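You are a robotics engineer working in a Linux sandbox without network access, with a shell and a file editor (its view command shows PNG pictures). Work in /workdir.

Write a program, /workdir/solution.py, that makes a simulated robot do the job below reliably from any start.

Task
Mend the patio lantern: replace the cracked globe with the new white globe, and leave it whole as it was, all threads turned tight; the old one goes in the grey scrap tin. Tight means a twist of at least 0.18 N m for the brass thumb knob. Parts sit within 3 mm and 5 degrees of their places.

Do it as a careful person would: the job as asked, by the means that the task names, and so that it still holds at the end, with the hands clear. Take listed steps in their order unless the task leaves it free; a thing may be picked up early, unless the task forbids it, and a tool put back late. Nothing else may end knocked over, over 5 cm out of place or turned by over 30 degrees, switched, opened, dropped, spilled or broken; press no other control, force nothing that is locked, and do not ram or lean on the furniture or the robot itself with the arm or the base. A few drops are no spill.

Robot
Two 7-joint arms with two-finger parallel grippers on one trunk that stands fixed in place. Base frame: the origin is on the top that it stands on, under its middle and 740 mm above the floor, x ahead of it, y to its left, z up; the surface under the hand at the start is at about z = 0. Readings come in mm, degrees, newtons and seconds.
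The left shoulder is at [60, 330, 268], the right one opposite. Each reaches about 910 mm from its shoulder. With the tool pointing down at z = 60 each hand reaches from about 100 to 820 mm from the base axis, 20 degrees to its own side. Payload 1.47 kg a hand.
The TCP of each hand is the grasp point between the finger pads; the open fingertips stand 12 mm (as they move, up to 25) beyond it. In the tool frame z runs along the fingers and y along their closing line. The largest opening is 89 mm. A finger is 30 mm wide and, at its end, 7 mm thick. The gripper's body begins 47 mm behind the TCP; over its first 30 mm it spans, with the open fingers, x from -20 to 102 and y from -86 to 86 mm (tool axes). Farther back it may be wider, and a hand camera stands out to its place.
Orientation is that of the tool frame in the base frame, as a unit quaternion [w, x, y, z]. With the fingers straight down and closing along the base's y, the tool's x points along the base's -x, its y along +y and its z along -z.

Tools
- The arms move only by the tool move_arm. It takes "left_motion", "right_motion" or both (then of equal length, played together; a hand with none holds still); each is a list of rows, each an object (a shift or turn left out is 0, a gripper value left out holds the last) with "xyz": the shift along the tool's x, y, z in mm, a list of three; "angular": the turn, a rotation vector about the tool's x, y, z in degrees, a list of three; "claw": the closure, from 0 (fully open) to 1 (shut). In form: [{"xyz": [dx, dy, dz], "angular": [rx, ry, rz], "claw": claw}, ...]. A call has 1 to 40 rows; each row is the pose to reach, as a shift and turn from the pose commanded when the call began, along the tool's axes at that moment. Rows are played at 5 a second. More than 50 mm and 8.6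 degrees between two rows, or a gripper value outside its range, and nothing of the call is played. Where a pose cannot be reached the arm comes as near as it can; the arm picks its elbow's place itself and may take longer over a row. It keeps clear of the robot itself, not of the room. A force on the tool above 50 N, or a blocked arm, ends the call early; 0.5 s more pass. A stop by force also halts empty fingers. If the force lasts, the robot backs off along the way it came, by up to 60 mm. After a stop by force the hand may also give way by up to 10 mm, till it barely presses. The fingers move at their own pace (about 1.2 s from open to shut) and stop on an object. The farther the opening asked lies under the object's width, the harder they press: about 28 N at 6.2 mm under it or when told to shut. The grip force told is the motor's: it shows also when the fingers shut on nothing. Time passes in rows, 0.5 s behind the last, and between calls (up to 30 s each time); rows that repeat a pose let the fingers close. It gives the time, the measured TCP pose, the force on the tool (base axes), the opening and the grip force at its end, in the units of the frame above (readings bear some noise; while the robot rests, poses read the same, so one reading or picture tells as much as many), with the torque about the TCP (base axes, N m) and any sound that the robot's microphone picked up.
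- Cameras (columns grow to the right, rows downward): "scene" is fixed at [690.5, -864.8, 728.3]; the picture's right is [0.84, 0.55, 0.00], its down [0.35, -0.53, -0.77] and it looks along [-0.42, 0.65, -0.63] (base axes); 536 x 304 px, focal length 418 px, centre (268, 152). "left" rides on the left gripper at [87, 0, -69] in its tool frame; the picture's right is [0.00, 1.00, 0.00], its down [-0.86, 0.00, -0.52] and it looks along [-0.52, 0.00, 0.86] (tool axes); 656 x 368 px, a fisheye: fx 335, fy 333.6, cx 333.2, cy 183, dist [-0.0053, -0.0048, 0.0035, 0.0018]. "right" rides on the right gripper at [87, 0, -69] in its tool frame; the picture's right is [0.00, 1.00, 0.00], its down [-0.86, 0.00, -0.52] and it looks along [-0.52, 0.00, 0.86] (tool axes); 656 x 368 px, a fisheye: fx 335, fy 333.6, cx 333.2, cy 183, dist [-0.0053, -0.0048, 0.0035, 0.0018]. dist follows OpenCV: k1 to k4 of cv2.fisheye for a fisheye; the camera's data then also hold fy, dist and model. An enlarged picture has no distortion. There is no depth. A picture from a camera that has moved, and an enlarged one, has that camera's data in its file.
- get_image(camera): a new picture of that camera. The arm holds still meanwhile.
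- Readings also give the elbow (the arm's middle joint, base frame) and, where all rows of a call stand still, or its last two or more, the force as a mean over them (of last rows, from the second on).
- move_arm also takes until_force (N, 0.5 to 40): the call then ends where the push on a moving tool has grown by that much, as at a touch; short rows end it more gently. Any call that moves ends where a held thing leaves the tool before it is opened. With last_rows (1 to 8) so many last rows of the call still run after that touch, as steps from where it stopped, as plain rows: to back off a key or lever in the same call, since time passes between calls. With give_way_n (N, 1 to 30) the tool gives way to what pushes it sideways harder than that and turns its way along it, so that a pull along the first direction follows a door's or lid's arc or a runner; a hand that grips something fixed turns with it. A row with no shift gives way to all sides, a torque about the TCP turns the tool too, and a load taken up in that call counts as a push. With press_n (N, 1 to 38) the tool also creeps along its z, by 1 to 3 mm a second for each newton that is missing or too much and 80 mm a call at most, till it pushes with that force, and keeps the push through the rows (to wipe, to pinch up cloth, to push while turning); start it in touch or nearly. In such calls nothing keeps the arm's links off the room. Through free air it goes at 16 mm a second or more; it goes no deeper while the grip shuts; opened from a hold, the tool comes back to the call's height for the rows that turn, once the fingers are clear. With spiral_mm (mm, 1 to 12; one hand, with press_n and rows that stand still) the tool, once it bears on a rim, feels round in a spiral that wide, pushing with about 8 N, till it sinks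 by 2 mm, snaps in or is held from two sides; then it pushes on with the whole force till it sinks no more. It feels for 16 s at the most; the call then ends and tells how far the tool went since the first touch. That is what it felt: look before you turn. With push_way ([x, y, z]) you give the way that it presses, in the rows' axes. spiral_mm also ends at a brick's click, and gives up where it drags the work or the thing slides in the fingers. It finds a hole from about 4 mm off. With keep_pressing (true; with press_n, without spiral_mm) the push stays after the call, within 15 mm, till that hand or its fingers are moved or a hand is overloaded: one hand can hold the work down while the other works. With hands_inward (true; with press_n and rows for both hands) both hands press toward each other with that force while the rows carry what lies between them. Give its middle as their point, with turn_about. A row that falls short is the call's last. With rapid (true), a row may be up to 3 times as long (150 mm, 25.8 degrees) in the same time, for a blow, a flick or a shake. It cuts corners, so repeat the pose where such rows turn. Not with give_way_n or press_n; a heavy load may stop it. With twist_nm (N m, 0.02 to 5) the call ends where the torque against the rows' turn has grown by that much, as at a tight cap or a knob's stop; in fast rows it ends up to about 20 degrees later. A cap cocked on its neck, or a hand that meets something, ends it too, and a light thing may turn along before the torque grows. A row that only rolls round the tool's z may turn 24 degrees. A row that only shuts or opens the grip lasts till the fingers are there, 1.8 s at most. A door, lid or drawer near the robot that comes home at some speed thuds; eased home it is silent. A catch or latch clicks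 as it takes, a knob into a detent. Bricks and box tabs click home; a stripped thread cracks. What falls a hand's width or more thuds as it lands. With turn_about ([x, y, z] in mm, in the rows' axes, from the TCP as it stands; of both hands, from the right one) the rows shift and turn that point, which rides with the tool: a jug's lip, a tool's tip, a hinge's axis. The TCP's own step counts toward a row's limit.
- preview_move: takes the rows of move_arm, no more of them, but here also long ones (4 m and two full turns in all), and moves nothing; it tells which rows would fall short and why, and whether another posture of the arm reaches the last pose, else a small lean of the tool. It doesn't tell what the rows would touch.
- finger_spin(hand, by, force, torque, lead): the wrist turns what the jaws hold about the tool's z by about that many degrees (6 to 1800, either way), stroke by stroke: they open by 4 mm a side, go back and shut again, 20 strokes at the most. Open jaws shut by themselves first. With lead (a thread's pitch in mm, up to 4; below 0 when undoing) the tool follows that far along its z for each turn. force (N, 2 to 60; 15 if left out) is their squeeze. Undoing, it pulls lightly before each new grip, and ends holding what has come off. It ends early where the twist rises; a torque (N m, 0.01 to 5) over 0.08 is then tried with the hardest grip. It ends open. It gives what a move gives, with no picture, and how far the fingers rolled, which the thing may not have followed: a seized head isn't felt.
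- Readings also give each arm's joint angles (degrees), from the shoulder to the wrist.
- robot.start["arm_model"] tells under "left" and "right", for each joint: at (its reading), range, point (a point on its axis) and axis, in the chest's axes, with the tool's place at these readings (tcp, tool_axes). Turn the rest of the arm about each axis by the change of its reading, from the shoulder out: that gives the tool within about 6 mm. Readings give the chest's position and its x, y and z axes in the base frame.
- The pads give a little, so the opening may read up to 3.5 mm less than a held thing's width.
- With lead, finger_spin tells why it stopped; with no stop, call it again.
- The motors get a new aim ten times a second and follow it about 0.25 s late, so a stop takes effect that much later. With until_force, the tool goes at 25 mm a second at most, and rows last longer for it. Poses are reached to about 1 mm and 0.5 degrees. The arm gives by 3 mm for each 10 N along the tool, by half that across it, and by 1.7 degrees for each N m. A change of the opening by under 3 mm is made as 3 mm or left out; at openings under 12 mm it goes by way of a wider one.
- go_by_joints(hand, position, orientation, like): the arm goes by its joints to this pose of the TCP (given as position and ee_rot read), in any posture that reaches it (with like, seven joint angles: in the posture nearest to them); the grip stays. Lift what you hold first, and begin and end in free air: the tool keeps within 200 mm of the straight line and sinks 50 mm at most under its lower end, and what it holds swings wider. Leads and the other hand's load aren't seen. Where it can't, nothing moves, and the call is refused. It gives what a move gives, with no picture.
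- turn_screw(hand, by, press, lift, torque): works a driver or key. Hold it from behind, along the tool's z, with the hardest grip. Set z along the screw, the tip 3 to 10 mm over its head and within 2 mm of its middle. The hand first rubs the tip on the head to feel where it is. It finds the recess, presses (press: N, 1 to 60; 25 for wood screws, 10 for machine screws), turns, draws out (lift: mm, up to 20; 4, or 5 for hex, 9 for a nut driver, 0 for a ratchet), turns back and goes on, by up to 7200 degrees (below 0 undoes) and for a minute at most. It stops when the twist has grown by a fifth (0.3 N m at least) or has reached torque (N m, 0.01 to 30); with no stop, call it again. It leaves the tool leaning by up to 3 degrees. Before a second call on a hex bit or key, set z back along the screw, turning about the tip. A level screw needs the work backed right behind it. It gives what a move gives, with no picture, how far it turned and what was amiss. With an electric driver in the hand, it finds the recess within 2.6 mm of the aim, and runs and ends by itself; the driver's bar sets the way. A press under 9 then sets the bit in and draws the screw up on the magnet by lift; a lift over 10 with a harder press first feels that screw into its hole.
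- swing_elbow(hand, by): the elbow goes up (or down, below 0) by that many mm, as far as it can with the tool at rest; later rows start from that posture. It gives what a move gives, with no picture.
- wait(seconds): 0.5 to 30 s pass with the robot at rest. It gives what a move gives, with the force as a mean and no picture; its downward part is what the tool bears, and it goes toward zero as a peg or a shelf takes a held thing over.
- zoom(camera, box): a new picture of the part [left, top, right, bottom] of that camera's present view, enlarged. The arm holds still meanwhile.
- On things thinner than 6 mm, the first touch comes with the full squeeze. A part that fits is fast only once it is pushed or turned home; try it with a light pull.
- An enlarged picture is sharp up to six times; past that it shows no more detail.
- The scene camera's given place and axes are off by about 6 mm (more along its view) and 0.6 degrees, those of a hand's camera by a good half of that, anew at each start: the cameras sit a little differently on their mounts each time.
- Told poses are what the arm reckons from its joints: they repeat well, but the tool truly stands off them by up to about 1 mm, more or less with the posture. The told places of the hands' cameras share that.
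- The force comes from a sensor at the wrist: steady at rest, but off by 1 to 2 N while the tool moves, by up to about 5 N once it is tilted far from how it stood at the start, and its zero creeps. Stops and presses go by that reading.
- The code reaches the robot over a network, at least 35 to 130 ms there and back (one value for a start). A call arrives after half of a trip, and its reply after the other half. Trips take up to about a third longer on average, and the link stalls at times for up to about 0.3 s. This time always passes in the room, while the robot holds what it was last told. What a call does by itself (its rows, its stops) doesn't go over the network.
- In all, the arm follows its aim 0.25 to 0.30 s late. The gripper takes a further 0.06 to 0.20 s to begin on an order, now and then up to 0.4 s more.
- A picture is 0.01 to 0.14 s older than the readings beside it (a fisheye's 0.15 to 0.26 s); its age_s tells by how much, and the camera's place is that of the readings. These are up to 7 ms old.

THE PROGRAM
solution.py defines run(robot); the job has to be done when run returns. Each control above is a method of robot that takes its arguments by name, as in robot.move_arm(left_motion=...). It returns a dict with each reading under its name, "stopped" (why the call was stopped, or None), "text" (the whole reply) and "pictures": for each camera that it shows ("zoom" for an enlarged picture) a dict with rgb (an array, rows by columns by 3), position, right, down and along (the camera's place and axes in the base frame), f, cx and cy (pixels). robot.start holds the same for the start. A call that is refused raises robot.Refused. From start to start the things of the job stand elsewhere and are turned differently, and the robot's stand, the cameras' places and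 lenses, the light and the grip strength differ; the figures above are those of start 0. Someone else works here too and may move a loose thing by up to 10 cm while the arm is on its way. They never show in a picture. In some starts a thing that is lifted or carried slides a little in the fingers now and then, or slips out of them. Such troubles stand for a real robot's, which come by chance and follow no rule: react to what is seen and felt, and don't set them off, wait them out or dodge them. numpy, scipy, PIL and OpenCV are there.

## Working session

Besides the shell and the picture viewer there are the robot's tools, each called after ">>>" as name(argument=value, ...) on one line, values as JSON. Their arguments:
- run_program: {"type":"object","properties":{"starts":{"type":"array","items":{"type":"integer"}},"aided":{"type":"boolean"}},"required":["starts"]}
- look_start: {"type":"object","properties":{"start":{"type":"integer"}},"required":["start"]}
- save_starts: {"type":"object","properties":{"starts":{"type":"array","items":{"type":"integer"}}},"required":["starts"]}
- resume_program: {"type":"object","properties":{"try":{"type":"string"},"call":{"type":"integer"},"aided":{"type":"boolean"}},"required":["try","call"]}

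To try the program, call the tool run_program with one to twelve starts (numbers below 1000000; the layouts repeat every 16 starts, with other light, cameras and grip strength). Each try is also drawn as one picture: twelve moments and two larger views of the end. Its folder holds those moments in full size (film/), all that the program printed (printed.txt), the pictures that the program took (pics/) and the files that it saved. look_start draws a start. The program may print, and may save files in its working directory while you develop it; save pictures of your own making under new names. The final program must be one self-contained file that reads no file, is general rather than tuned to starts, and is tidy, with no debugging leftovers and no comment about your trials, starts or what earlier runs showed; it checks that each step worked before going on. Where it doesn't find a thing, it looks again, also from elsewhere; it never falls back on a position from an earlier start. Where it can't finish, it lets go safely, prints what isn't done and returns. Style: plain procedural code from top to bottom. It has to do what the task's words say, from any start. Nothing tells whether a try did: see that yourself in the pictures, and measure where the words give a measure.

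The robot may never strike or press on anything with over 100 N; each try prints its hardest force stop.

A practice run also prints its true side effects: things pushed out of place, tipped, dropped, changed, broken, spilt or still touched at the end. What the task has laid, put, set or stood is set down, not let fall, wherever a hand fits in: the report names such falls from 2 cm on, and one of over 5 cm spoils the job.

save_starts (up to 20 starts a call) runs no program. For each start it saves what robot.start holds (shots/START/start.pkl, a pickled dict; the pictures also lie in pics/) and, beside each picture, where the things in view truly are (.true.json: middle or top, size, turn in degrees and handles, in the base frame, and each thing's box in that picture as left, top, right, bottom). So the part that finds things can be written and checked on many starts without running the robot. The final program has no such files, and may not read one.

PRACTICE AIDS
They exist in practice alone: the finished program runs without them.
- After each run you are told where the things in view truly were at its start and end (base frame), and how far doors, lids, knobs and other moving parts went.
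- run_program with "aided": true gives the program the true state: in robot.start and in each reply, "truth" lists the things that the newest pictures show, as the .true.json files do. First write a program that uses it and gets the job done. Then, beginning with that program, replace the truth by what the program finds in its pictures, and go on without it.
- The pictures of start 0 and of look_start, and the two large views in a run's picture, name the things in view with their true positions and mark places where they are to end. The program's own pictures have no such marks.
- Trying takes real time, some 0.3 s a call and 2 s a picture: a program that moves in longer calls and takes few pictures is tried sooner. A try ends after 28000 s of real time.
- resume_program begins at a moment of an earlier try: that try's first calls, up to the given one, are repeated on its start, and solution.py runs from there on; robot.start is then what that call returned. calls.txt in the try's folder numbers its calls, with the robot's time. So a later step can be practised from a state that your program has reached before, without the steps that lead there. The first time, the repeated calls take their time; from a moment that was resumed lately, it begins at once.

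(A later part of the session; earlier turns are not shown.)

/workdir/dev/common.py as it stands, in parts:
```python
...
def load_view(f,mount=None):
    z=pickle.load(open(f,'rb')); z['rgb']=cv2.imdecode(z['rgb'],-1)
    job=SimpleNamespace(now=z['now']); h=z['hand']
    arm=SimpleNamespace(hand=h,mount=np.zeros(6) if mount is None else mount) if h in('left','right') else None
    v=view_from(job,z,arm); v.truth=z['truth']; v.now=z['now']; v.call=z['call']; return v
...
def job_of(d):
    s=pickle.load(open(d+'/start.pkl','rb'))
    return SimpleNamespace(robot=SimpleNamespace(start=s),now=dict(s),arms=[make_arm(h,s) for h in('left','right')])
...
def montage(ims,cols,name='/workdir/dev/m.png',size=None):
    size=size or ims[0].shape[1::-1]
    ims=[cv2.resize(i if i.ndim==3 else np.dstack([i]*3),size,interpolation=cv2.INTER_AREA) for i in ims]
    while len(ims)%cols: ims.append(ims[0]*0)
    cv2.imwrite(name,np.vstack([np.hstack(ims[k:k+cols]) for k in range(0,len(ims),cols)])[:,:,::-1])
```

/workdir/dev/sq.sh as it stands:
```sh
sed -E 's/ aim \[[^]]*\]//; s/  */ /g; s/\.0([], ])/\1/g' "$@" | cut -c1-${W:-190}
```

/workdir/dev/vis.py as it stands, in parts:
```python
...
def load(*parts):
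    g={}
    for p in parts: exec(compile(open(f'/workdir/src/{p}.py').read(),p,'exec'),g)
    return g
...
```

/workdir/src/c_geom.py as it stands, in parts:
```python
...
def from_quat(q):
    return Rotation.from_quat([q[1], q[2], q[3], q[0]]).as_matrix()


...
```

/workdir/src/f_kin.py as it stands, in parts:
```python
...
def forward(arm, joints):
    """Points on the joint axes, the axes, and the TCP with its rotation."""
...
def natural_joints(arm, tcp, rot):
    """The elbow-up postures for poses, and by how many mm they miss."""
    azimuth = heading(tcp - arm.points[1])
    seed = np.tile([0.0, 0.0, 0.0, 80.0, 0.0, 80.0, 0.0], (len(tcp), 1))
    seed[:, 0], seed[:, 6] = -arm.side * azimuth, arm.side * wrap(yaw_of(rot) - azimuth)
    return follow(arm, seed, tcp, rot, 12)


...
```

```bash
cd /workdir; for s in 1 2 4 5 6 8 9 11 12 13 14 15; do echo "== $s"; W=175 dev/sq.sh runs/021_start$s/log.txt | grep 'RAISED\|!!\|LOOSEN\|stopped:\|CRASH\|find_part\|letting\|route' | sed 's/ RAISED Mishap//'; done
```

```text
== 1
#133 t191 route to[680 -60.1 70.3] n22 cost 3.6
 !! 234 355.6 ['stopped in row 5 (right hand): the held thing left the tool; the commanded pose is now the measured one']
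#234 t356 travel('the hood slipped out', 'hood')
#236 t359 route to[571.3 -135.8 260] n12 cost 4.6
#242 t374 find_part True [0 0 1] hood err[-0.2 1.2 -0.1] tilt 0.1/0
LOOSEN extra False 0.19/61 0.18/64 0.10/67 0.08/70 0.04/73 0.02/76 0.03/79 0.02/82 0.03/85 0.03/88 0.03/91 0.03/94 0.03/97 0.03/100 0.04/103 0.03/106
== 2
#127 t184 route to[440.1 156.1 70.1] n34 cost 3.2
 !! 147 221.4 ['stopped in row 8 (left hand): the held thing left the tool; the commanded pose is now the measured one']
#147 t221 lower('the hood slipped out', 'hood')
#157 t245 find_part True [-0 -0 1] hood err[0.5 -0.4 -0.3] tilt 0.1/0
LOOSEN extra False 0.12/72 0.12/72 0.09/72 0.15/72 0.22/72 0.22/73 0.18/76 0.09/79 0.05/82 0.05/85 0.03/88 0.03/91 0.03/94 0.03/97 0.03/100 0.02/103
== 4
#129 t186 route to[512.2 12.2 71.1] n22 cost 3.4
LOOSEN extra False 0.18/74 0.09/77 0.10/80 0.06/83 0.03/86 -0.00/89 0.04/92 0.02/96 0.02/99 -0.00/102 0.03/105 0.03/108 0.03/111 0.03/114 0.02/117 0.03/120
== 5
#131 t188 route to[272 -204.1 70.9] n10 cost 3.4
LOOSEN extra False 0.09/59 0.15/59 0.22/60 0.18/63 0.11/65 0.08/69 0.06/72 0.03/75 -0.01/78 0.02/81 0.02/84 0.02/87 0.03/90 0.03/93 0.02/96 0.03/99
== 6
#137 t192 route to[295.9 108.2 70.5] n32 cost 3.6
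LOOSEN extra True 0.38/53 0.23/53 0.19/53 0.18/53 0.23/54 0.26/54 0.25/54 0.20/54 0.19/54 0.17/54 0.16/54 0.10/54 0.12/54 0.16/55 0.17/55 0.11/55
== 8
#123 t185 route to[223.8 -83.8 70] n26 cost 3.4
 !! 156 248.4 ['stopped in row 25 (right hand): the held thing left the tool; the commanded pose is now the measured one']
#156 t248 travel('the guard slipped out', 'guard')
#165 t286 find_part True [0.9 0.5 0] guard err[1.3 -0.2 1] tilt 88.4/90
#208 t361 grasp('the fingers missed the guard', 'guard')
#217 t392 find_part True [0.8 0.5 0] guard err[0.4 0.1 0.2] tilt 89.9/90
#223 t404 grasp('the fingers missed the guard', 'guard')
#231 t439 find_part True [0.9 0.5 0] guard err[0.9 0.1 0.8] tilt 88.7/90
#236 t451 grasp('the fingers missed the guard', 'guard')
#244 t480 find_part True [0.9 0.5 0] guard err[0.9 -0.8 0.1] tilt 89.9/90
#250 t491 grasp('the fingers missed the guard', 'guard')
#258 t527 find_part True [0.9 0.5 0] guard err[1 -0.2 0.9] tilt 88.7/90
#264 t540 grasp('the fingers missed the guard', 'guard')
#273 t572 find_part True [0.9 0.5 0] guard err[2.5 -2.5 0.5] tilt 89.1/90
#279 t585 grasp('the fingers missed the guard', 'guard')
#287 t614 find_part True [0.9 0.5 0] guard err[-0 0.8 0.1] tilt 89.9/90
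#292 t622 grasp('the fingers missed the guard', 'guard')
#300 t656 find_part True [0.9 0.5 -0] guard err[1.5 -1.5 -0.2] tilt 90.2/90
#305 t666 grasp('the fingers missed the guard', 'guard')
#313 t693 find_part True [0.9 0.5 -0] guard err[0.4 0.6 -0.1] tilt 90.3/90
#319 t704 grasp('the fingers missed the guard', 'guard')
#327 t736 find_part True [0.9 0.5 -0] guard err[0.9 -0.1 -0] tilt 90.1/90
#332 t748 grasp('the fingers missed the guard', 'guard')
stopped: the fingers missed the guard. Not done: put on the guard; put on the hood; tighten the knob
== 9
#135 t200 route to[632 -204.2 70.1] n20 cost 3.5
LOOSEN extra True 0.23/56 0.24/56 0.19/56 0.21/56 0.20/56 0.15/56 0.14/56 0.11/56 0.15/56 0.17/57 0.30/57 0.24/57 0.34/56 0.34/57 0.32/57 0.33/57
== 11
#125 t186 route to[344 155.7 70.9] n28 cost 3.3
 !! 126 192.7 ['stopped in row 26 (right hand): the held thing left the tool; the commanded pose is now the measured one']
#126 t193 travel('the knob slipped out', 'knob')
#136 t212 find_part True [-0 0 1] knob err[0.1 -0.6 -0.4] tilt 0.0/0
#243 t394 stack('the knob has slid in the fingers', 'grip')
#261 t427 stack('the knob has slid in the fingers', 'grip')
 !! 263 435.1 ['stopped in row 27 (right hand): the held thing left the tool; the commanded pose is now the measured one']
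#263 t435 travel('the knob slipped out', 'knob')
#269 t448 route to[258 168.9 89] n7 cost 5.0
#271 t454 find_part True [0 -0 -1] knob err[-0 -0.7 -0.5] tilt 180.0/180
#271 t454 route to[259 168.3 59] n2 cost 16.0
#276 t460 grasp('the fingers missed the knob', 'knob')
#282 t473 route to[258.2 170 89] n14 cost 4.8
#284 t481 find_part True [-0 -0 -1] knob err[-0.2 -0.4 -0.5] tilt 180.0/180
#284 t481 route to[258.8 168.6 59] n2 cost 15.9
#290 t489 grasp('the fingers missed the knob', 'knob')
#296 t504 route to[258.2 167.7 89] n14 cost 5.3
#298 t512 find_part True [-0 -0 -1] knob err[0.2 -0.5 -0.5] tilt 180.0/180
#298 t512 route to[259.2 168.5 59] n2 cost 15.8
#303 t518 grasp('the fingers missed the knob', 'knob')
#309 t533 route to[260.9 170.3 89] n7 cost 4.3
#311 t540 find_part True [0 -0 -1] knob err[0 -0.8 -0.5] tilt 180.0/180
#311 t540 route to[259 168.2 59] n2 cost 16.1
#317 t547 grasp('the fingers missed the knob', 'knob')
#323 t563 route to[257.7 170 89] n14 cost 4.9
#325 t571 find_part True [-0 -0 -1] knob err[-0.3 -0.3 -0.5] tilt 180.0/180
#325 t571 route to[258.7 168.7 59] n2 cost 15.9
#331 t578 grasp('the fingers missed the knob', 'knob')
#337 t590 route to[260.7 170.2 89] n7 cost 4.4
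#339 t597 find_part True [0 -0 1] knob err[-0.5 -3.1 -0.5] tilt 0.0/180
#339 t597 route to[258.5 165.9 59] n2 cost 17.8
#342 t600 pick('the fingers met something over the knob', 'knob')
#348 t618 route to[259.5 167.5 89] n18 cost 5.1
#350 t627 find_part True [0 -0 -1] knob err[-0.1 -0.4 -0.5] tilt 180.0/180
#350 t627 route to[258.9 168.6 59] n2 cost 15.9
#356 t634 grasp('the fingers missed the knob', 'knob')
stopped: the fingers missed the knob. Not done: tighten the knob
 !! 363 648.4 ['the right forearm leant on something, up to 34 N', 'hardest press of base, trunk or arm so far: 31 N', 'stopped in row 11 (right hand): the arm was blocked (fo
#363 t648 travel('the arm was stopped on its way')
while letting go: the arm was stopped on its way
== 12
#123 t185 route to[272 -83.9 70.7] n24 cost 3.1
LOOSEN extra True 0.27/33 0.20/33 0.20/33 0.16/33 0.12/33 0.10/33 0.18/33 0.17/33 0.18/33 0.26/33 0.26/34 0.29/34 0.30/34 0.33/34 0.23/34 0.16/34
== 13
#133 t194 route to[271.6 -84.3 70.5] n26 cost 3.4
 !! 230 355.9 ['stopped in row 5 (right hand): the held thing left the tool; the commanded pose is now the measured one']
#230 t356 lift('the hood slipped out', 'hood')
#239 t381 find_part True [0 -0 1] hood err[0.2 -0.6 -0.1] tilt 0.1/0
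 !! 246 392.5 ['heard: thud', 'stopped in row 9 (right hand): the held thing left the tool; the commanded pose is now the measured one']
#246 t392 travel('the hood slipped out', 'hood')
#248 t396 route to[131.9 -152.6 200] n6 cost 4.9
#260 t414 find_part True [0 0 1] hood err[-0.1 -2.2 -10.5] tilt 0.0/15
#260 t414 route to[251.9 -121.2 61] n24 cost 5.6
#262 t420 hover_over('the hood is not where it was', 'hood')
#273 t441 find_part True [0 -0 1] hood err[-1 -2.3 -10.5] tilt 0.0/15
#273 t441 route to[251 -121.3 61] n24 cost 6.0
#275 t447 hover_over('the hood is not where it was', 'hood')
#285 t469 find_part True [-0 -0 1] hood err[-0.8 -2.1 -10.5] tilt 0.0/15
#285 t469 route to[251.2 -121.1 61] n24 cost 5.9
#287 t476 hover_over('the hood is not where it was', 'hood')
#297 t494 find_part True [-0 -0 1] hood err[-0.8 -1.9 -10.5] tilt 0.0/15
#297 t494 route to[251.2 -120.9 61] n24 cost 5.9
#299 t501 hover_over('the hood is not where it was', 'hood')
#309 t518 find_part True [-0 -0 1] hood err[-0.7 -2 -10.5] tilt 0.0/15
#309 t518 route to[251.3 -121 61] n24 cost 5.8
#311 t525 hover_over('the hood is not where it was', 'hood')
#321 t544 find_part True [0 0 1] hood err[-0.9 -2.1 -10.5] tilt 0.0/15
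#321 t544 route to[251.1 -121.1 61] n24 cost 5.9
#323 t550 hover_over('the hood is not where it was', 'hood')
#333 t568 find_part True [0 0 1] hood err[-1.2 -1.8 -10.5] tilt 0.0/15
#333 t568 route to[250.8 -120.8 61] n24 cost 6.0
#335 t575 hover_over('the hood is not where it was', 'hood')
#346 t598 find_part True [0 0 1] hood err[-1 -2.1 -10.5] tilt 0.0/15
#346 t598 route to[251 -121.1 61] n24 cost 6.0
#348 t604 hover_over('the hood is not where it was', 'hood')
stopped: the hood is not where it was. Not done: put on the hood; tighten the knob
== 14
#125 t186 route to[632 132.1 70.9] n26 cost 3.3
#240 t377 stack('the knob has slid in the fingers', 'grip')
LOOSEN extra True 0.14/78 0.11/81 0.07/84 0.09/84 0.04/87 0.03/90 0.03/93 0.03/96 0.03/99 0.03/102 0.04/105 0.03/108 0.03/111 0.03/114 0.03/117 0.03/120
== 15
#15 t22 route to[746.6 -171.2 200.6] n20 cost 18.0
 !! 16 28.4 ['right hand out of reach, approached as far as the arm can: row 20 (row 20: the arm is stretched; short by 5 mm and 1 degrees)']
#17 t28 route to[735.4 -174.8 200.6] n2 cost 3.7
#140 t202 route to[680.1 -35.8 70.3] n26 cost 6.4
#148 t217 route to[740.1 -174.1 188] n9 cost 3.2
#155 t228 route to[536.1 -204.1 77.6] n10 cost 5.3
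#211 t320 put_on('the new globe is not on its seat', 'new globe')
#262 t394 route to[738.5 -172.6 197.6] n10 cost 4.3
#277 t414 route to[680.8 -37 59] n9 cost 3.1
#283 t424 route to[738.5 -173.6 190.6] n26 cost 4.0
 !! 284 425.9 ['stopped in row 6 (right hand): the held thing left the tool; the commanded pose is now the measured one']
#284 t426 travel('the knob slipped out', 'knob')
#286 t429 route to[646.4 -84.6 260] n12 cost 5.5
#292 t444 find_part True [-0.8 0.5 0.1] knob err[0.5 -1.5 1.1] tilt 86.3/85
#298 t452 grasp('the fingers missed the knob', 'knob')
#306 t476 find_part True [-1 -0.2 0.1] knob err[1.4 -1.3 1.2] tilt 86.0/85
#312 t484 grasp('the fingers missed the knob', 'knob')
#320 t506 find_part True [-1 0.2 0.1] knob err[0.9 -1.9 1] tilt 87.1/87
#325 t513 grasp('the fingers missed the knob', 'knob')
#333 t535 find_part True [-1 -0.2 0] knob err[1.5 -0.8 0.9] tilt 87.5/85
#339 t547 grasp('the fingers missed the knob', 'knob')
#347 t568 find_part True [-1 -0.2 0.1] knob err[1.5 -0.7 1] tilt 86.7/85
#353 t581 grasp('the fingers missed the knob', 'knob')
#361 t603 find_part True [-1 -0.1 0] knob err[1.9 -1.1 0.8] tilt 88.0/85
#367 t614 grasp('the fingers missed the knob', 'knob')
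#369 t619 route to[676.2 -50.8 260] n18 cost 3.4
#375 t636 find_part True [-0 0 1] knob err[4.8 1.3 -3.5] tilt 0.0/85
#377 t642 hover_over('the knob is not where it was', 'knob')
#379 t646 route to[680.4 -51.5 260] n18 cost 4.4
#385 t663 find_part True [-0 -0 1] knob err[3.2 -1.7 -3.5] tilt 0.0/85
#387 t669 hover_over('the knob is not where it was', 'knob')
#389 t673 route to[678.8 -54.4 260] n19 cost 3.5
#395 t690 find_part True [-0 -0 -1] knob err[4.7 1.6 -3.5] tilt 180.0/85
#397 t697 hover_over('the knob is not where it was', 'knob')
stopped: the knob is not where it was. Not done: tighten the knob
#403 t705 route to[330 -340 680] n23 cost 4.5
 !! 404 706.7 ['right hand out of reach, approached as far as the arm can: row 2 (row 2: joint 4 at its end (1 is at the shoulder); short by 29 mm and 0 degrees)']
#404 t707 travel('the arm was stopped on its way')
while letting go: the arm was stopped on its way
```

```bash
cd /workdir; cat > dev/el.py <<'E'
exec(open('/workdir/dev/common.py').read())
d=sys.argv[1]; h=sys.argv[2]; job=job_of(d); arm=[a for a in job.arms if a.hand==h][0]
C=pickle.load(open(d+'/calls.pkl','rb')); lastdev=0
for k,c in enumerate(C):
    r=c['r']
    if h+'_position' not in r: continue
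    p,R=np.array(r[h+'_position']),from_quat(r[h+'_ee_rot']); j,m=natural_joints(arm,p[None],R[None]); e=forward(arm,j)[0][0,3]; dev=np.linalg.norm(e-r[h+'_elbow'])
    if abs(dev-lastdev)>float(sys.argv[3]) or k>len(C)-3: print(k+1,c['call'][:5],p.round(),'dev %.0f'%dev,np.round(r[h+'_joint angles']),j[0].round()); lastdev=dev
E
python3 dev/el.py runs/021_start11 right 30 | tail -12; python3 dev/el.py runs/021_start15 right 40 | tail -6
python3 - <<'E'
exec(open('/workdir/dev/common.py').read())
ims=[]
for s,cs in ((11,(271,339)),(15,(292,375)),(13,(260,)),(8,(165,))):
    for f in sorted(glob.glob(f'/workdir/runs/021_start{s}/v*zoom.pkl')):
        z=pickle.load(open(f,'rb'))
        if z['call'] in cs: ims.append(load_view(f).rgb)
print(ims[0].shape); montage(ims,3,size=(380,380))
E
```

```text
126 move_ [337. 158.  91.] dev 143 [ 12.  44.  59. 102. -43.  60.  29.] [ 60.  27.   0. 105.  -0.  49.   2.]
129 move_ [338. 158. 260.] dev 95 [ 12.  30.  63.  89. -27.  78.  47.] [60. 17.  0. 90. -0. 73. 30.]
130 swing [337. 158. 260.] dev 54 [ 26.  22.  43.  90. -15.  75.  40.] [60. 17.  0. 90.  0. 73. 30.]
137 move_ [238. 100. 188.] dev 3 [ 48.   2.  20. 122.  -1.  56.   0.] [ 67.   2.   0. 122.   0.  56.  -0.]
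144 move_ [224. 252.  76.] dev 39 [ 60.  37.  18.  93. -14.  53.   8.] [74. 36. -0. 93.  0. 52. -0.]
152 move_ [239.  97. 188.] dev 2 [ 47.   1.  20. 123.  -0.  56.   0.] [ 67.   1.  -0. 123.   0.  56.   0.]
218 move_ [224. 252.  60.] dev 55 [ 55.  40.  24.  93. -19.  52.  12.] [74. 37.  0. 93. -0. 50. -0.]
226 move_ [238.  99. 196.] dev 2 [ 55.   1.  12. 121.  -0.  58.   0.] [ 67.   1.  -0. 121.   0.  58.  -0.]
270 move_ [258. 168.  89.] dev 32 [ 52.  24.  18. 112. -10.  46.   7.] [ 68.  23.   0. 112.   0.  46.  -0.]
345 move_ [257. 164. 259.] dev 1 [70. 10. -2. 99.  1. 70. 89.] [68. 11. -0. 99.  0. 70. 90.]
362 move_ [258. 168. 185.] dev 1 [ 69.  14.  -0. 106.   0.  59.  -0.] [ 68.  14.  -0. 106.   0.  59.  -0.]
363 move_ [394. -83. 326.] dev 23 [ 47. -26.  -9. 130.  -5.  59.   3.] [ 37. -25.  -0. 130.   0.  59.  -1.]
14 move_ [ 331. -340.  681.] dev 41 [ 16. -34.  -5.  78.  -9. 101.   5.] [ -2. -34.  -1.  78.   1. 101.  -2.]
403 move_ [725. -57. 114.] dev 17 [ 20.  74.  13.  20. -13.  87. -58.] [ 22.  70.   0.  26.  -0.  84. -60.]
404 move_ [713. -77. 140.] dev 143 [ 22.  83.  14.  -3. -12.  99. -57.] [ 21.  55.  -0.  49.   2.  76. -58.]
(656, 656, 3)
```

View /workdir/dev/m.png

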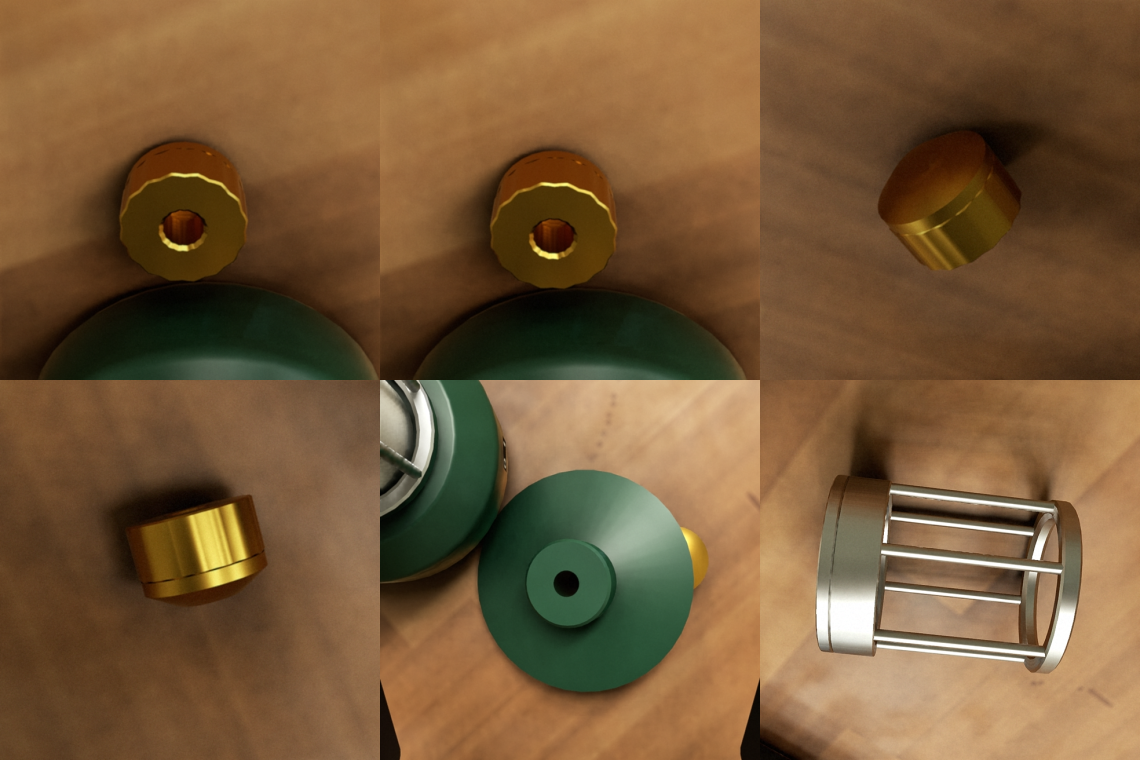

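```bash
cd /workdir; wc -l src/*.py dev/*.py; cat src/a_head.py src/b_shapes.py src/c_geom.py
```

```text
    13 src/a_head.py
    28 src/b_shapes.py
    62 src/c_geom.py
   222 src/d_fit.py
    87 src/e_survey.py
    71 src/f_kin.py
   159 src/g_motion.py
   183 src/h_plan.py
    66 src/i_survey.py
   219 src/j_handle.py
   113 src/k_knob.py
   173 src/l_recover.py
   114 src/z_run.py
    29 dev/c1.py
    13 dev/c2.py
    20 dev/c3.py
     9 dev/calls.py
    19 dev/common.py
     4 dev/ed.py
     8 dev/el.py
     1 dev/f1.py
    16 dev/ik1.py
    82 dev/lib0.py
    21 dev/p1.py
    24 dev/room.py
    14 dev/s1.py
    23 dev/t1.py
    28 dev/t2.py
    42 dev/t3.py
    14 dev/t4.py
    16 dev/t5.py
    19 dev/t6.py
     9 dev/tq.py
    45 dev/trace.py
     6 dev/vis.py
    37 dev/wrap.py
    42 dev/x_free.py
    16 dev/x_post.py
    13 dev/x_survey.py
    71 dev/x_thread.py
    21 dev/x_tight.py
  2172 total
"""Mend the patio lantern: unscrew the knob, lay hood and guard aside, put the cracked
globe in the scrap tin, stack the white globe, guard and hood again and tighten the knob.

Lengths are in mm, angles in degrees, forces in N, all in the robot's base frame.
"""
from types import SimpleNamespace

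import cv2
import numpy as np
from scipy.ndimage import minimum_filter
from scipy.spatial import ConvexHull
from scipy.spatial.transform import Rotation

# ---------------------------------------------------------------- the things

# Half sections (radius, height over the part's foot) of the turned parts, as closed outlines.
SECTIONS = {
    "base": [[(0, 0), (46, 0), (48, 2.5), (48, 28.4), (35.8, 43.8), (18.4, 44), (18.4, 47), (15, 51), (8, 51),
              (8, 120.2), (7.3, 121.2), (4, 121.2), (4, 146.7), (3, 148), (0, 148)]],
    "globe": [[(19.3, 0), (22, 0), (22, 70), (19.3, 70)]],
    "guard": [[(23.1, 0), (28, 0), (28, 4.2), (23.1, 4.2)],
              [(25, 58.6), (29, 58.6), (29, 75), (18.4, 75), (18.4, 72), (25, 72)]],
    "hood": [[(4.6, 0), (44, 0), (44, 1.5), (16, 7.9), (16, 19.8), (15, 21), (4.6, 21)]],
    "knob": [[(0, 0), (13.4, 0), (13.5, 12.1), (13.4, 15.7), (7, 18.2), (0, 19)]],
}
SMOOTH = {"knob": [(7, 18.2)]}    # corners of a section that show no edge
CLEAR_EDGE = 0.1                  # change of log brightness per pixel at a clear edge
TIN = (70.0, 55.0, 30.0)          # half length, half width and height
TIN_FLOOR = 4.0
POST_TOP = 148.0

# For each part: its shape and the height of its foot on the lantern.
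PARTS = {"base": ("base", 0.0), "old globe": ("globe", 44.0), "new globe": ("globe", 44.0),
         "guard": ("guard", 44.0), "hood": ("hood", 121.0), "knob": ("knob", 141.6)}
# For each shape: the width and height of the grip, how far beyond the TCP it lies, and the tool's usable tilts.
GRIPS = {"globe": (44.0, 60.0, 16.0, (0, 10, 20, 30, 40, 50)), "guard": (58.0, 67.0, 15.0, (0, 10, 20)),
         "hood": (32.0, 16.0, 19.0, (0,)), "knob": (27.0, 12.0, 16.5, (0,))}
# For each shape: the height of its foot just before it meets its seat or the post.
ENTRY = {"globe": 58.0, "guard": 120.0, "hood": 154.0, "knob": 154.0}
PITCH = 1.25
THREAD = 6.0    # mm that the knob rises before it comes off

# ---------------------------------------------------------------- geometry

UP = np.array([0.0, 0.0, 1.0])


def turn(vector):
    """Rotation matrix of a rotation vector in degrees."""
    return Rotation.from_rotvec(np.asarray(vector, float), degrees=True).as_matrix()


def from_quat(q):
    return Rotation.from_quat([q[1], q[2], q[3], q[0]]).as_matrix()


def to_quat(rot):
    x, y, z, w = Rotation.from_matrix(rot).as_quat()
    return [float(w), float(x), float(y), float(z)]


def unit(v):
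    return v / (np.linalg.norm(v, axis=-1, keepdims=True) + 1e-12)


def wrap(angle):
    return (angle + 180.0) % 360.0 - 180.0


def heading(v):
    return np.degrees(np.arctan2(v[..., 1], v[..., 0]))


def level(angle):
    """Horizontal unit vector(s) with that heading."""
    a = np.radians(angle)
    return np.stack([np.cos(a), np.sin(a), 0.0 * a], -1)


def frame_of(axis):
    """A rotation matrix whose z column is the given axis."""
    x = unit(np.cross([0.0, 1.0, 0.0] if abs(axis[1]) < 0.8 else [1.0, 0.0, 0.0], axis))
    return np.column_stack([x, np.cross(axis, x), axis])


def tip_reach(opening):
    """How far the fingertips stand beyond the TCP."""
    return float(np.interp(opening, [0, 13, 27, 45, 58, 71, 89], [24.1, 24.9, 24.8, 23.3, 21.4, 18.2, 12]))


def tool_down(yaw, tilt=0.0):
    """Tool(s) pointing down with the camera toward the heading yaw; tilt swings the fingers that way."""
    yaw, tilt = np.broadcast_arrays(yaw, tilt)
    out, cos, sin = level(yaw), np.cos(np.radians(tilt))[..., None], np.sin(np.radians(tilt))[..., None]
    return np.stack([out * cos + UP * sin, np.cross(-UP, out), out * sin - UP * cos], -1)


def yaw_of(rot):
    return heading(np.cross(UP, rot[..., 1]))


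def tilt_of(rot):
    return np.degrees(np.arctan2(rot[..., 2, 0], -rot[..., 2, 2]))
```

```bash
cd /workdir; cat src/d_fit.py src/e_survey.py
```

```text
# ---------------------------------------------------------------- fitting outlines to pictures
# A body is (shape, foot, axis): the name of its section, the middle of its foot and its axis.


def project(view, points):
    """Pixels of points; those behind the camera get a place outside the picture."""
    v = (points - view.at) @ view.axes
    if view.dist is None:
        scale = 1.0 / np.maximum(v[..., 2], 1e-3)
    else:
        r = np.hypot(v[..., 0], v[..., 1]) + 1e-9
        t = np.arctan2(r, v[..., 2])
        scale = t * np.polyval([*view.dist[::-1], 1.0], t * t) / r
    pixels = v[..., :2] * scale[..., None] * view.focal + view.centre
    return np.where(v[..., 2:] > 1.0, pixels, -1e4)


def in_picture(view, pixels, margin=2):
    rows, cols = view.tone.shape[:2]
    return ((pixels >= margin) & (pixels < [cols - margin, rows - margin])).all(-1)


def sample(image, pixels):
    """Image values at an array of pixels of any shape."""
    flat = pixels.reshape(-1, 2).astype(np.float32)
    padded = np.resize(flat, (len(flat) // 1024 + 1, 1024, 2))
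    values = cv2.remap(image, padded, None, cv2.INTER_LINEAR, borderMode=cv2.BORDER_REPLICATE)
    return values.reshape(-1, *image.shape[2:])[:len(flat)].reshape(pixels.shape[:-1] + image.shape[2:])


def solid_of(shape, cache={}):
    """The section as a raster with cells of a quarter millimetre."""
    if shape not in cache:
        raster = np.zeros((620, 210), np.uint8)
        for loop in SECTIONS[shape]:
            cv2.fillPoly(raster, [np.round(np.array(loop) * 4 + [0, 4]).astype(np.int32)], 1)
        cache[shape] = raster.astype(bool)
    return cache[shape]


def hidden(view, points, bodies):
    """Which points are covered by one of the bodies or by the fingers of the camera's hand."""
    way = view.at - points
    rays = points[:, None] + unit(way)[:, None] * np.arange(1.0, 150.0, 1.0)[:, None]
    covered = np.zeros(len(points), bool)
    for shape, foot, axis in bodies:
        z = (rays - foot) @ axis
        r = np.sqrt(np.maximum(((rays - foot) ** 2).sum(-1) - z * z, 0.0))
        cells = np.clip(np.round(z * 4 + 4).astype(int), 0, 619), np.minimum(np.round(r * 4).astype(int), 209)
        covered |= solid_of(shape)[cells].any(1)
    if view.hand:
        rays = (view.at - unit(way)[:, None] * np.arange(40.0, 145.0, 2.0)[:, None] - view.tcp) @ view.rot
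        back, out = tip_reach(view.opening) + 2 - rays[..., 2], abs(rays[..., 1]) - view.opening / 2
        inside = (back > 0) & (abs(rays[..., 0]) < 18) & (out > -1.5) & (out < 10 + 0.6 * back)
        covered |= (inside & (np.arange(40.0, 145.0, 2.0) < np.linalg.norm(way, axis=1)[:, None])).any(1)
    return covered


def outline(view, body, others=(), spacing=2.5):
    """Points and tangents, in the body's own frame, of the edges that the view should show."""
    shape, foot, axis = body
    frame = frame_of(axis)
    eye = (view.at - foot) @ frame
    points, tangents, normals = [], [], []
    for loop in map(np.array, SECTIONS[shape]):
        sides = np.roll(loop, -1, 0) - loop
        outward = unit(sides[:, ::-1] * [1.0, -1.0])
        for k, (r, z) in enumerate(loop):
            nr, nz = unit(outward[k] + outward[k - 1])
            if r > 0 and (r, z) not in SMOOTH.get(shape, ()):
                out = level(np.linspace(0, 360, int(2 * np.pi * r / spacing) + 12, endpoint=False))
                points.append(out * r + [0, 0, z])
                tangents.append(np.cross([0, 0, 1.0], out))
                normals.append(out * nr + [0, 0, nz])
            nr, nz = outward[k]
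            count = int(np.hypot(*sides[k]) / spacing)
            cosine = (nr * r + nz * z - nz * eye[2]) / (nr * np.hypot(*eye[:2]) + 1e-9)
            if nr > 0.5 and count and abs(cosine) < 1:
                rz = loop[k] + np.outer((np.arange(count) + 0.5) / count, sides[k])
                for sign in (-1, 1):
                    out = level(heading(eye) + sign * np.degrees(np.arccos(cosine)))
                    points.append(np.outer(rz[:, 0], out) + np.outer(rz[:, 1], [0, 0, 1]))
                    tangents.append(np.tile(unit(out * sides[k, 0] + [0, 0, sides[k, 1]]), (count, 1)))
                    normals.append(np.tile(out * nr + [0, 0, nz], (count, 1)))
    points, tangents, normals = map(np.vstack, (points, tangents, normals))
    keep = ~hidden(view, foot + (points + 0.5 * normals) @ frame.T, [body, *others])
    return points[keep], tangents[keep]


def edge_normals(view, points, tangents):
    """Pixels of edge points and the edges' normals in the picture."""
    pixels = project(view, points)
    along = unit(project(view, points + 0.2 * tangents) - pixels)
    return pixels, along[..., ::-1] * [1.0, -1.0]


def nearest_edges(view, pixels, normals, reach):
    """Offset along each normal to the clearest edge within reach pixels, and its contrast."""
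    steps = np.arange(-np.ceil(reach) - 1, np.ceil(reach) + 1.1, 0.5)
    line = pixels[:, None] + normals[:, None] * steps[:, None]
    along = normals[:, None, ::-1] * [1.5, -1.5]
    tones = sum(sample(view.tone, line + k * along) for k in (-1, 0, 1)) / 3
    contrast = np.linalg.norm(tones[:, 2:] - tones[:, :-2], axis=-1)
    before, peak, after = contrast[:, :-2], contrast[:, 1:-1], contrast[:, 2:]
    steps = steps[2:-2]
    merit = np.where((peak >= before) & (peak >= after), np.sqrt(peak) * np.exp(-(steps / reach) ** 2), 0.0)
    pick = np.arange(len(pixels)), merit.argmax(1)
    shift = 0.25 * (after[pick] - before[pick]) / (2 * peak[pick] - before[pick] - after[pick] + 1e-9)
    found = (merit[pick] > 0) & in_picture(view, pixels, 4)
    return steps[pick[1]] + np.clip(shift, -0.25, 0.25), np.where(found, peak[pick], 0.0)


def pixel_scale(view, point):
    """Pixels per millimetre at a point."""
    return view.focal[0] / np.linalg.norm(point - view.at)


def remount(view, change):
    """Shift (first three) and turn (last three, radians) a hand camera in its tool frame."""
    view.at = view.at + view.rot @ change[:3]
    view.axes = Rotation.from_rotvec(view.rot @ change[3:]).as_matrix() @ view.axes


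def fit_bodies(views, bodies, slack, others=(), mount_slack=None, reaches=(2.5, 1.6, 1.0, 0.6, 0.45, 0.45)):
    """Move the bodies till their outlines lie on the pictures' edges.

    slack is how far each may plausibly be off: (sideways mm, upward mm, lean degrees).
    With mount_slack (mm, degrees) the camera's place on the hand is fitted too.
    Returns the bodies, the share of each outline that has an edge, and the camera's change.
    """
    bodies = list(bodies)
    spread = [[s[0], s[0], s[1], np.radians(s[2]), np.radians(s[2])] for s in slack]
    mm, degrees = mount_slack or (1e-6, 1e-6)
    prior = 1.0 / np.concatenate([*spread, [mm] * 3, [np.radians(degrees)] * 3]) ** 2
    total = np.zeros(len(prior))
    for round_, reach in enumerate(reaches):
        if round_ in (0, 2):
            edges = [[outline(v, b, [*others, *(o for o in bodies if o is not b)], 1.5) for b in bodies] for v in views]
        normal, pull = np.diag(prior), -prior * total
        hits, seen = np.zeros(len(bodies)), np.zeros(len(bodies))
        for view, view_edges in zip(views, edges):
            for k, ((_, foot, axis), (local, tangents)) in enumerate(zip(bodies, view_edges)):
                frame = frame_of(axis)
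                points = foot + local @ frame.T
                pixels, normals = edge_normals(view, points, tangents @ frame.T)
                inside = in_picture(view, pixels, 4)
                if inside.sum() < 5:
                    continue
                points, pixels, normals = points[inside], pixels[inside], normals[inside]
                scale = pixel_scale(view, points.mean(0))
                window = max(reach * scale, 1.5)
                offset, contrast = nearest_edges(view, pixels, normals, window)
                slope = np.stack([((project(view, points + 0.1 * e) - pixels) * normals).sum(1) * 10 for e in np.eye(3)], 1)
                jacobian = np.zeros((len(points), len(prior)))
                jacobian[:, 5 * k:5 * k + 3] = slope
                jacobian[:, 5 * k + 3:5 * k + 5] = np.cross(points - foot, slope) @ frame[:, :2]
                if mount_slack:
                    jacobian[:, -6:] = -np.hstack([slope @ view.rot, np.cross(points - view.at, slope) @ view.rot])
                weight = np.minimum(contrast / CLEAR_EDGE, 1.0) ** 2 / (1 + (2 * offset / window) ** 2) ** 2
                weight = weight / (0.5 * window) ** 2
                normal += jacobian.T @ (jacobian * weight[:, None])
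                pull += jacobian.T @ (offset * weight)
                hits[k] += ((contrast > 0.4 * CLEAR_EDGE) & (abs(offset) < max(0.4 * scale, 1.0))).sum()
                seen[k] += len(points)
        step = np.linalg.solve(normal, pull)
        total += step
        for k, (shape, foot, axis) in enumerate(bodies):
            lean = frame_of(axis)[:, :2] @ step[5 * k + 3:5 * k + 5]
            bodies[k] = shape, foot + step[5 * k:5 * k + 3], unit(axis + np.cross(lean, axis))
        if mount_slack:
            for view in views:
                remount(view, step[-6:])
    return bodies, hits / np.maximum(seen, 30), total[-6:]


def world_edges(view, body, others):
    """Points and tangents of a body's edges in the base frame. The tin's axis is its long way."""
    shape, foot, axis = body
    if shape != "tin":
        points, tangents = outline(view, body, others, 4.0)
        return foot + points @ frame_of(axis).T, tangents @ frame_of(axis).T
    ways = [(axis * TIN[0], np.cross(UP, axis) * TIN[1]), (np.cross(UP, axis) * TIN[1], axis * TIN[0])]
    edges = [(foot + UP * TIN[2] + s * out + f * along, unit(along))
             for along, out in ways for s in (-1, 1) for f in np.linspace(-0.8, 0.8, 25)]
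    points, tangents = map(np.array, zip(*edges))
    keep = ~hidden(view, points, others)
    return points[keep], tangents[keep]


def edge_map(view, blur):
    """Strength and direction of the picture's edges, spread over blur pixels."""
    gx, gy = (cv2.Sobel(view.tone, -1, *order, scale=0.125) for order in ((1, 0), (0, 1)))
    spread = cv2.GaussianBlur(np.dstack([(gx * gx - gy * gy).sum(-1), (2 * gx * gy).sum(-1)]), (0, 0), blur)
    return spread * np.float32(np.sqrt(1 + 2 * blur ** 2))


def search(views, bodies, radius, step, others=(), allowed=None):
    """The level shift that lays the bodies' outlines best on edges, and its score from 0 to 1."""
    span = np.arange(-radius, radius + 0.1, step)
    shifts = np.stack(np.meshgrid(span, span, [0.0]), -1).reshape(-1, 3)
    shifts = shifts[np.linalg.norm(shifts, axis=1) <= radius]
    total, seen, whole = np.zeros(len(shifts)), np.zeros(len(shifts)), 0
    for view in views:
        edges = [world_edges(view, body, [*others, *(o for o in bodies if o is not body)]) for body in bodies]
        points, tangents = map(np.vstack, zip(*edges))
        if len(points) == 0:
            continue
        nx, ny = edge_normals(view, points, tangents)[1].T
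        pixels = project(view, points + shifts[:, None])
        found = sample(edge_map(view, max(0.4 * step * pixel_scale(view, points.mean(0)), 0.6)), pixels)
        across = np.sqrt(np.maximum(found[..., 0] * (nx * nx - ny * ny) + found[..., 1] * 2 * nx * ny, 0.0))
        inside = in_picture(view, pixels, 6)
        total += (np.tanh(across / CLEAR_EDGE) * inside).sum(1)
        seen += inside.sum(1)
        whole += len(points)
    score = total / np.maximum(seen, 0.6 * whole + 1) * (allowed(shifts) if allowed else 1.0)
    return shifts[score.argmax()], float(score.max())


def shifted(bodies, shift):
    return [(shape, foot + shift, axis) for shape, foot, axis in bodies]

# ---------------------------------------------------------------- finding things in wide views
# Space is free wherever any view sees wood through it; a thing is a known shape that fills the rest.

CELL = 6.0
GRID = np.stack(np.meshgrid(np.arange(-400, 1200, CELL), np.arange(-900, 900, CELL), indexing="ij"), -1)
HEIGHTS = (0, 20, 45, 65, 125, 180, 240)


def colour_layers(view):
    """Pictures, from 0 to 1, of what is wood, green, brighter than wood, and not black."""
    light = view.tone.mean(-1)
    warmth = (view.tone[..., 0] - view.tone[..., 1]) / np.interp(light, [4.5, 5.25], [0.36, 0.2])
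    _, patches, facts, _ = cv2.connectedComponentsWithStats((warmth > 0.55).astype(np.uint8))
    wood = (patches > 0) & (facts[patches, cv2.CC_STAT_AREA] > 800)
    bright = (light - np.median(light[wood] if wood.any() else light)) / 0.4
    layers = [cv2.blur(cv2.erode(wood.astype(np.float32), np.ones((3, 3))), (3, 3)), -warmth / 0.4, bright, (light - 3.2) / 0.3]
    layers = np.clip(np.dstack(layers), 0.0, 1.0).astype(np.float32)
    return layers * layers[..., 3:]


def carve(views):
    """For each height, maps of what is free, solid, green and bright."""
    layers = [colour_layers(view) for view in views]
    maps = {name: {} for name in ("free", "solid", "green", "bright")}
    for z in HEIGHTS:
        points = np.dstack([GRID, np.full(GRID.shape[:2], z)])
        pixels = [project(view, points) for view in views]
        seen = np.array([sample(layer, p) * in_picture(view, p, 6)[..., None] for view, layer, p in zip(views, layers, pixels)])
        count = seen[..., 3].sum(0)
        maps["free"][z] = seen[..., 0].max(0)
        maps["solid"][z] = (1.0 - maps["free"][z]) * np.minimum(count / 2, 1.0)
        maps["green"][z], maps["bright"][z] = (seen[..., k].sum(0) / np.maximum(count, 2.0) for k in (1, 2))
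    return maps


def ring(radius, *heights):
    return [(*(radius * level(angle)[:2]), z) for z in heights for angle in np.arange(0.0, 360.0, 30.0)]


def frame(x, y, *heights):
    """Points along the sides of a rectangle."""
    along = np.linspace(-1, 1, 7)
    sides = [(f * x, s * y) for f in along for s in (-1, 1)] + [(s * x, f * y) for f in along[1:-1] for s in (-1, 1)]
    return [(*point, z) for z in heights for point in sides]


def on_board(xs, ahead, *heights):
    """Points on the leaflet's leaning board, or that far in front of it."""
    return [(x, -96 + z * 0.577 - ahead, z) for z in heights for x in xs]


# For each thing: the turns to try, the least score, and cues (map, points, power).
TEMPLATES = {
    "lantern": ([0], 0.2, [("green", ring(30, 125) + ring(32, 20), 1), ("solid", ring(32, 20, 125), 2), ("free", ring(64, 20, 125), 2)]),
    "new globe": ([0], 0.1, [("solid", ring(12, 20, 45, 65), 2), ("free", ring(40, 20, 45, 65) + ring(52, 0) + ring(8, 125), 5), ("bright", ring(18, 65), 0.5)]),
    "tin": (range(0, 180, 5), 0.4, [("solid", frame(62, 47, 20) + frame(30, 20, 0), 4), ("free", frame(82, 67, 20) + frame(30, 20, 125), 2)]),
    "leaflet": (range(0, 360, 3), 0.15, [
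        ("solid", on_board(range(-200, 201, 50), -6, 0, 65, 125, 180, 240) + frame(195, 80, 0), 4),
        ("free", frame(224, 110, 0) + on_board((-226, 226), 0, 20, 65, 125, 180, 240) + on_board(range(-200, 201, 50), 16, 0, 20, 240) + on_board((-226, 226), -120, 0), 2),
        ("green", on_board((105, 165), 0, 45, 65), 0.3)]),
}


def match(maps, name, allowed):
    """The best place and turn of a thing among the allowed cells, or None."""
    yaws, least, cues = TEMPLATES[name]
    pad = 48
    padded = {kind: {z: np.pad(layer, pad) for z, layer in maps[kind].items()} for kind, _, _ in cues}
    rows, cols = allowed.shape
    best, found = least, None
    for yaw in yaws:
        score = allowed.astype(np.float32)
        for kind, points, power in cues:
            cells = np.round((np.array(points) @ turn([0, 0, yaw]).T)[:, :2] / CELL).astype(int) + pad
            total = sum(padded[kind][point[2]][i:i + rows, j:j + cols] for point, (i, j) in zip(points, cells))
            score *= (total / len(points)) ** power
        if score.max() > best:
            best = score.max()
            peak = GRID[np.unravel_index(score.argmax(), score.shape)]
            weight = np.maximum(score - 0.8 * best, 0) * (np.linalg.norm(GRID - peak, axis=-1) < 20)
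            found = np.append((GRID * weight[..., None]).sum((0, 1)) / weight.sum(), 0.0), float(yaw), float(best)
    return found


def cells_within(point, radius):
    return np.linalg.norm(GRID - point[:2], axis=-1) < radius
```

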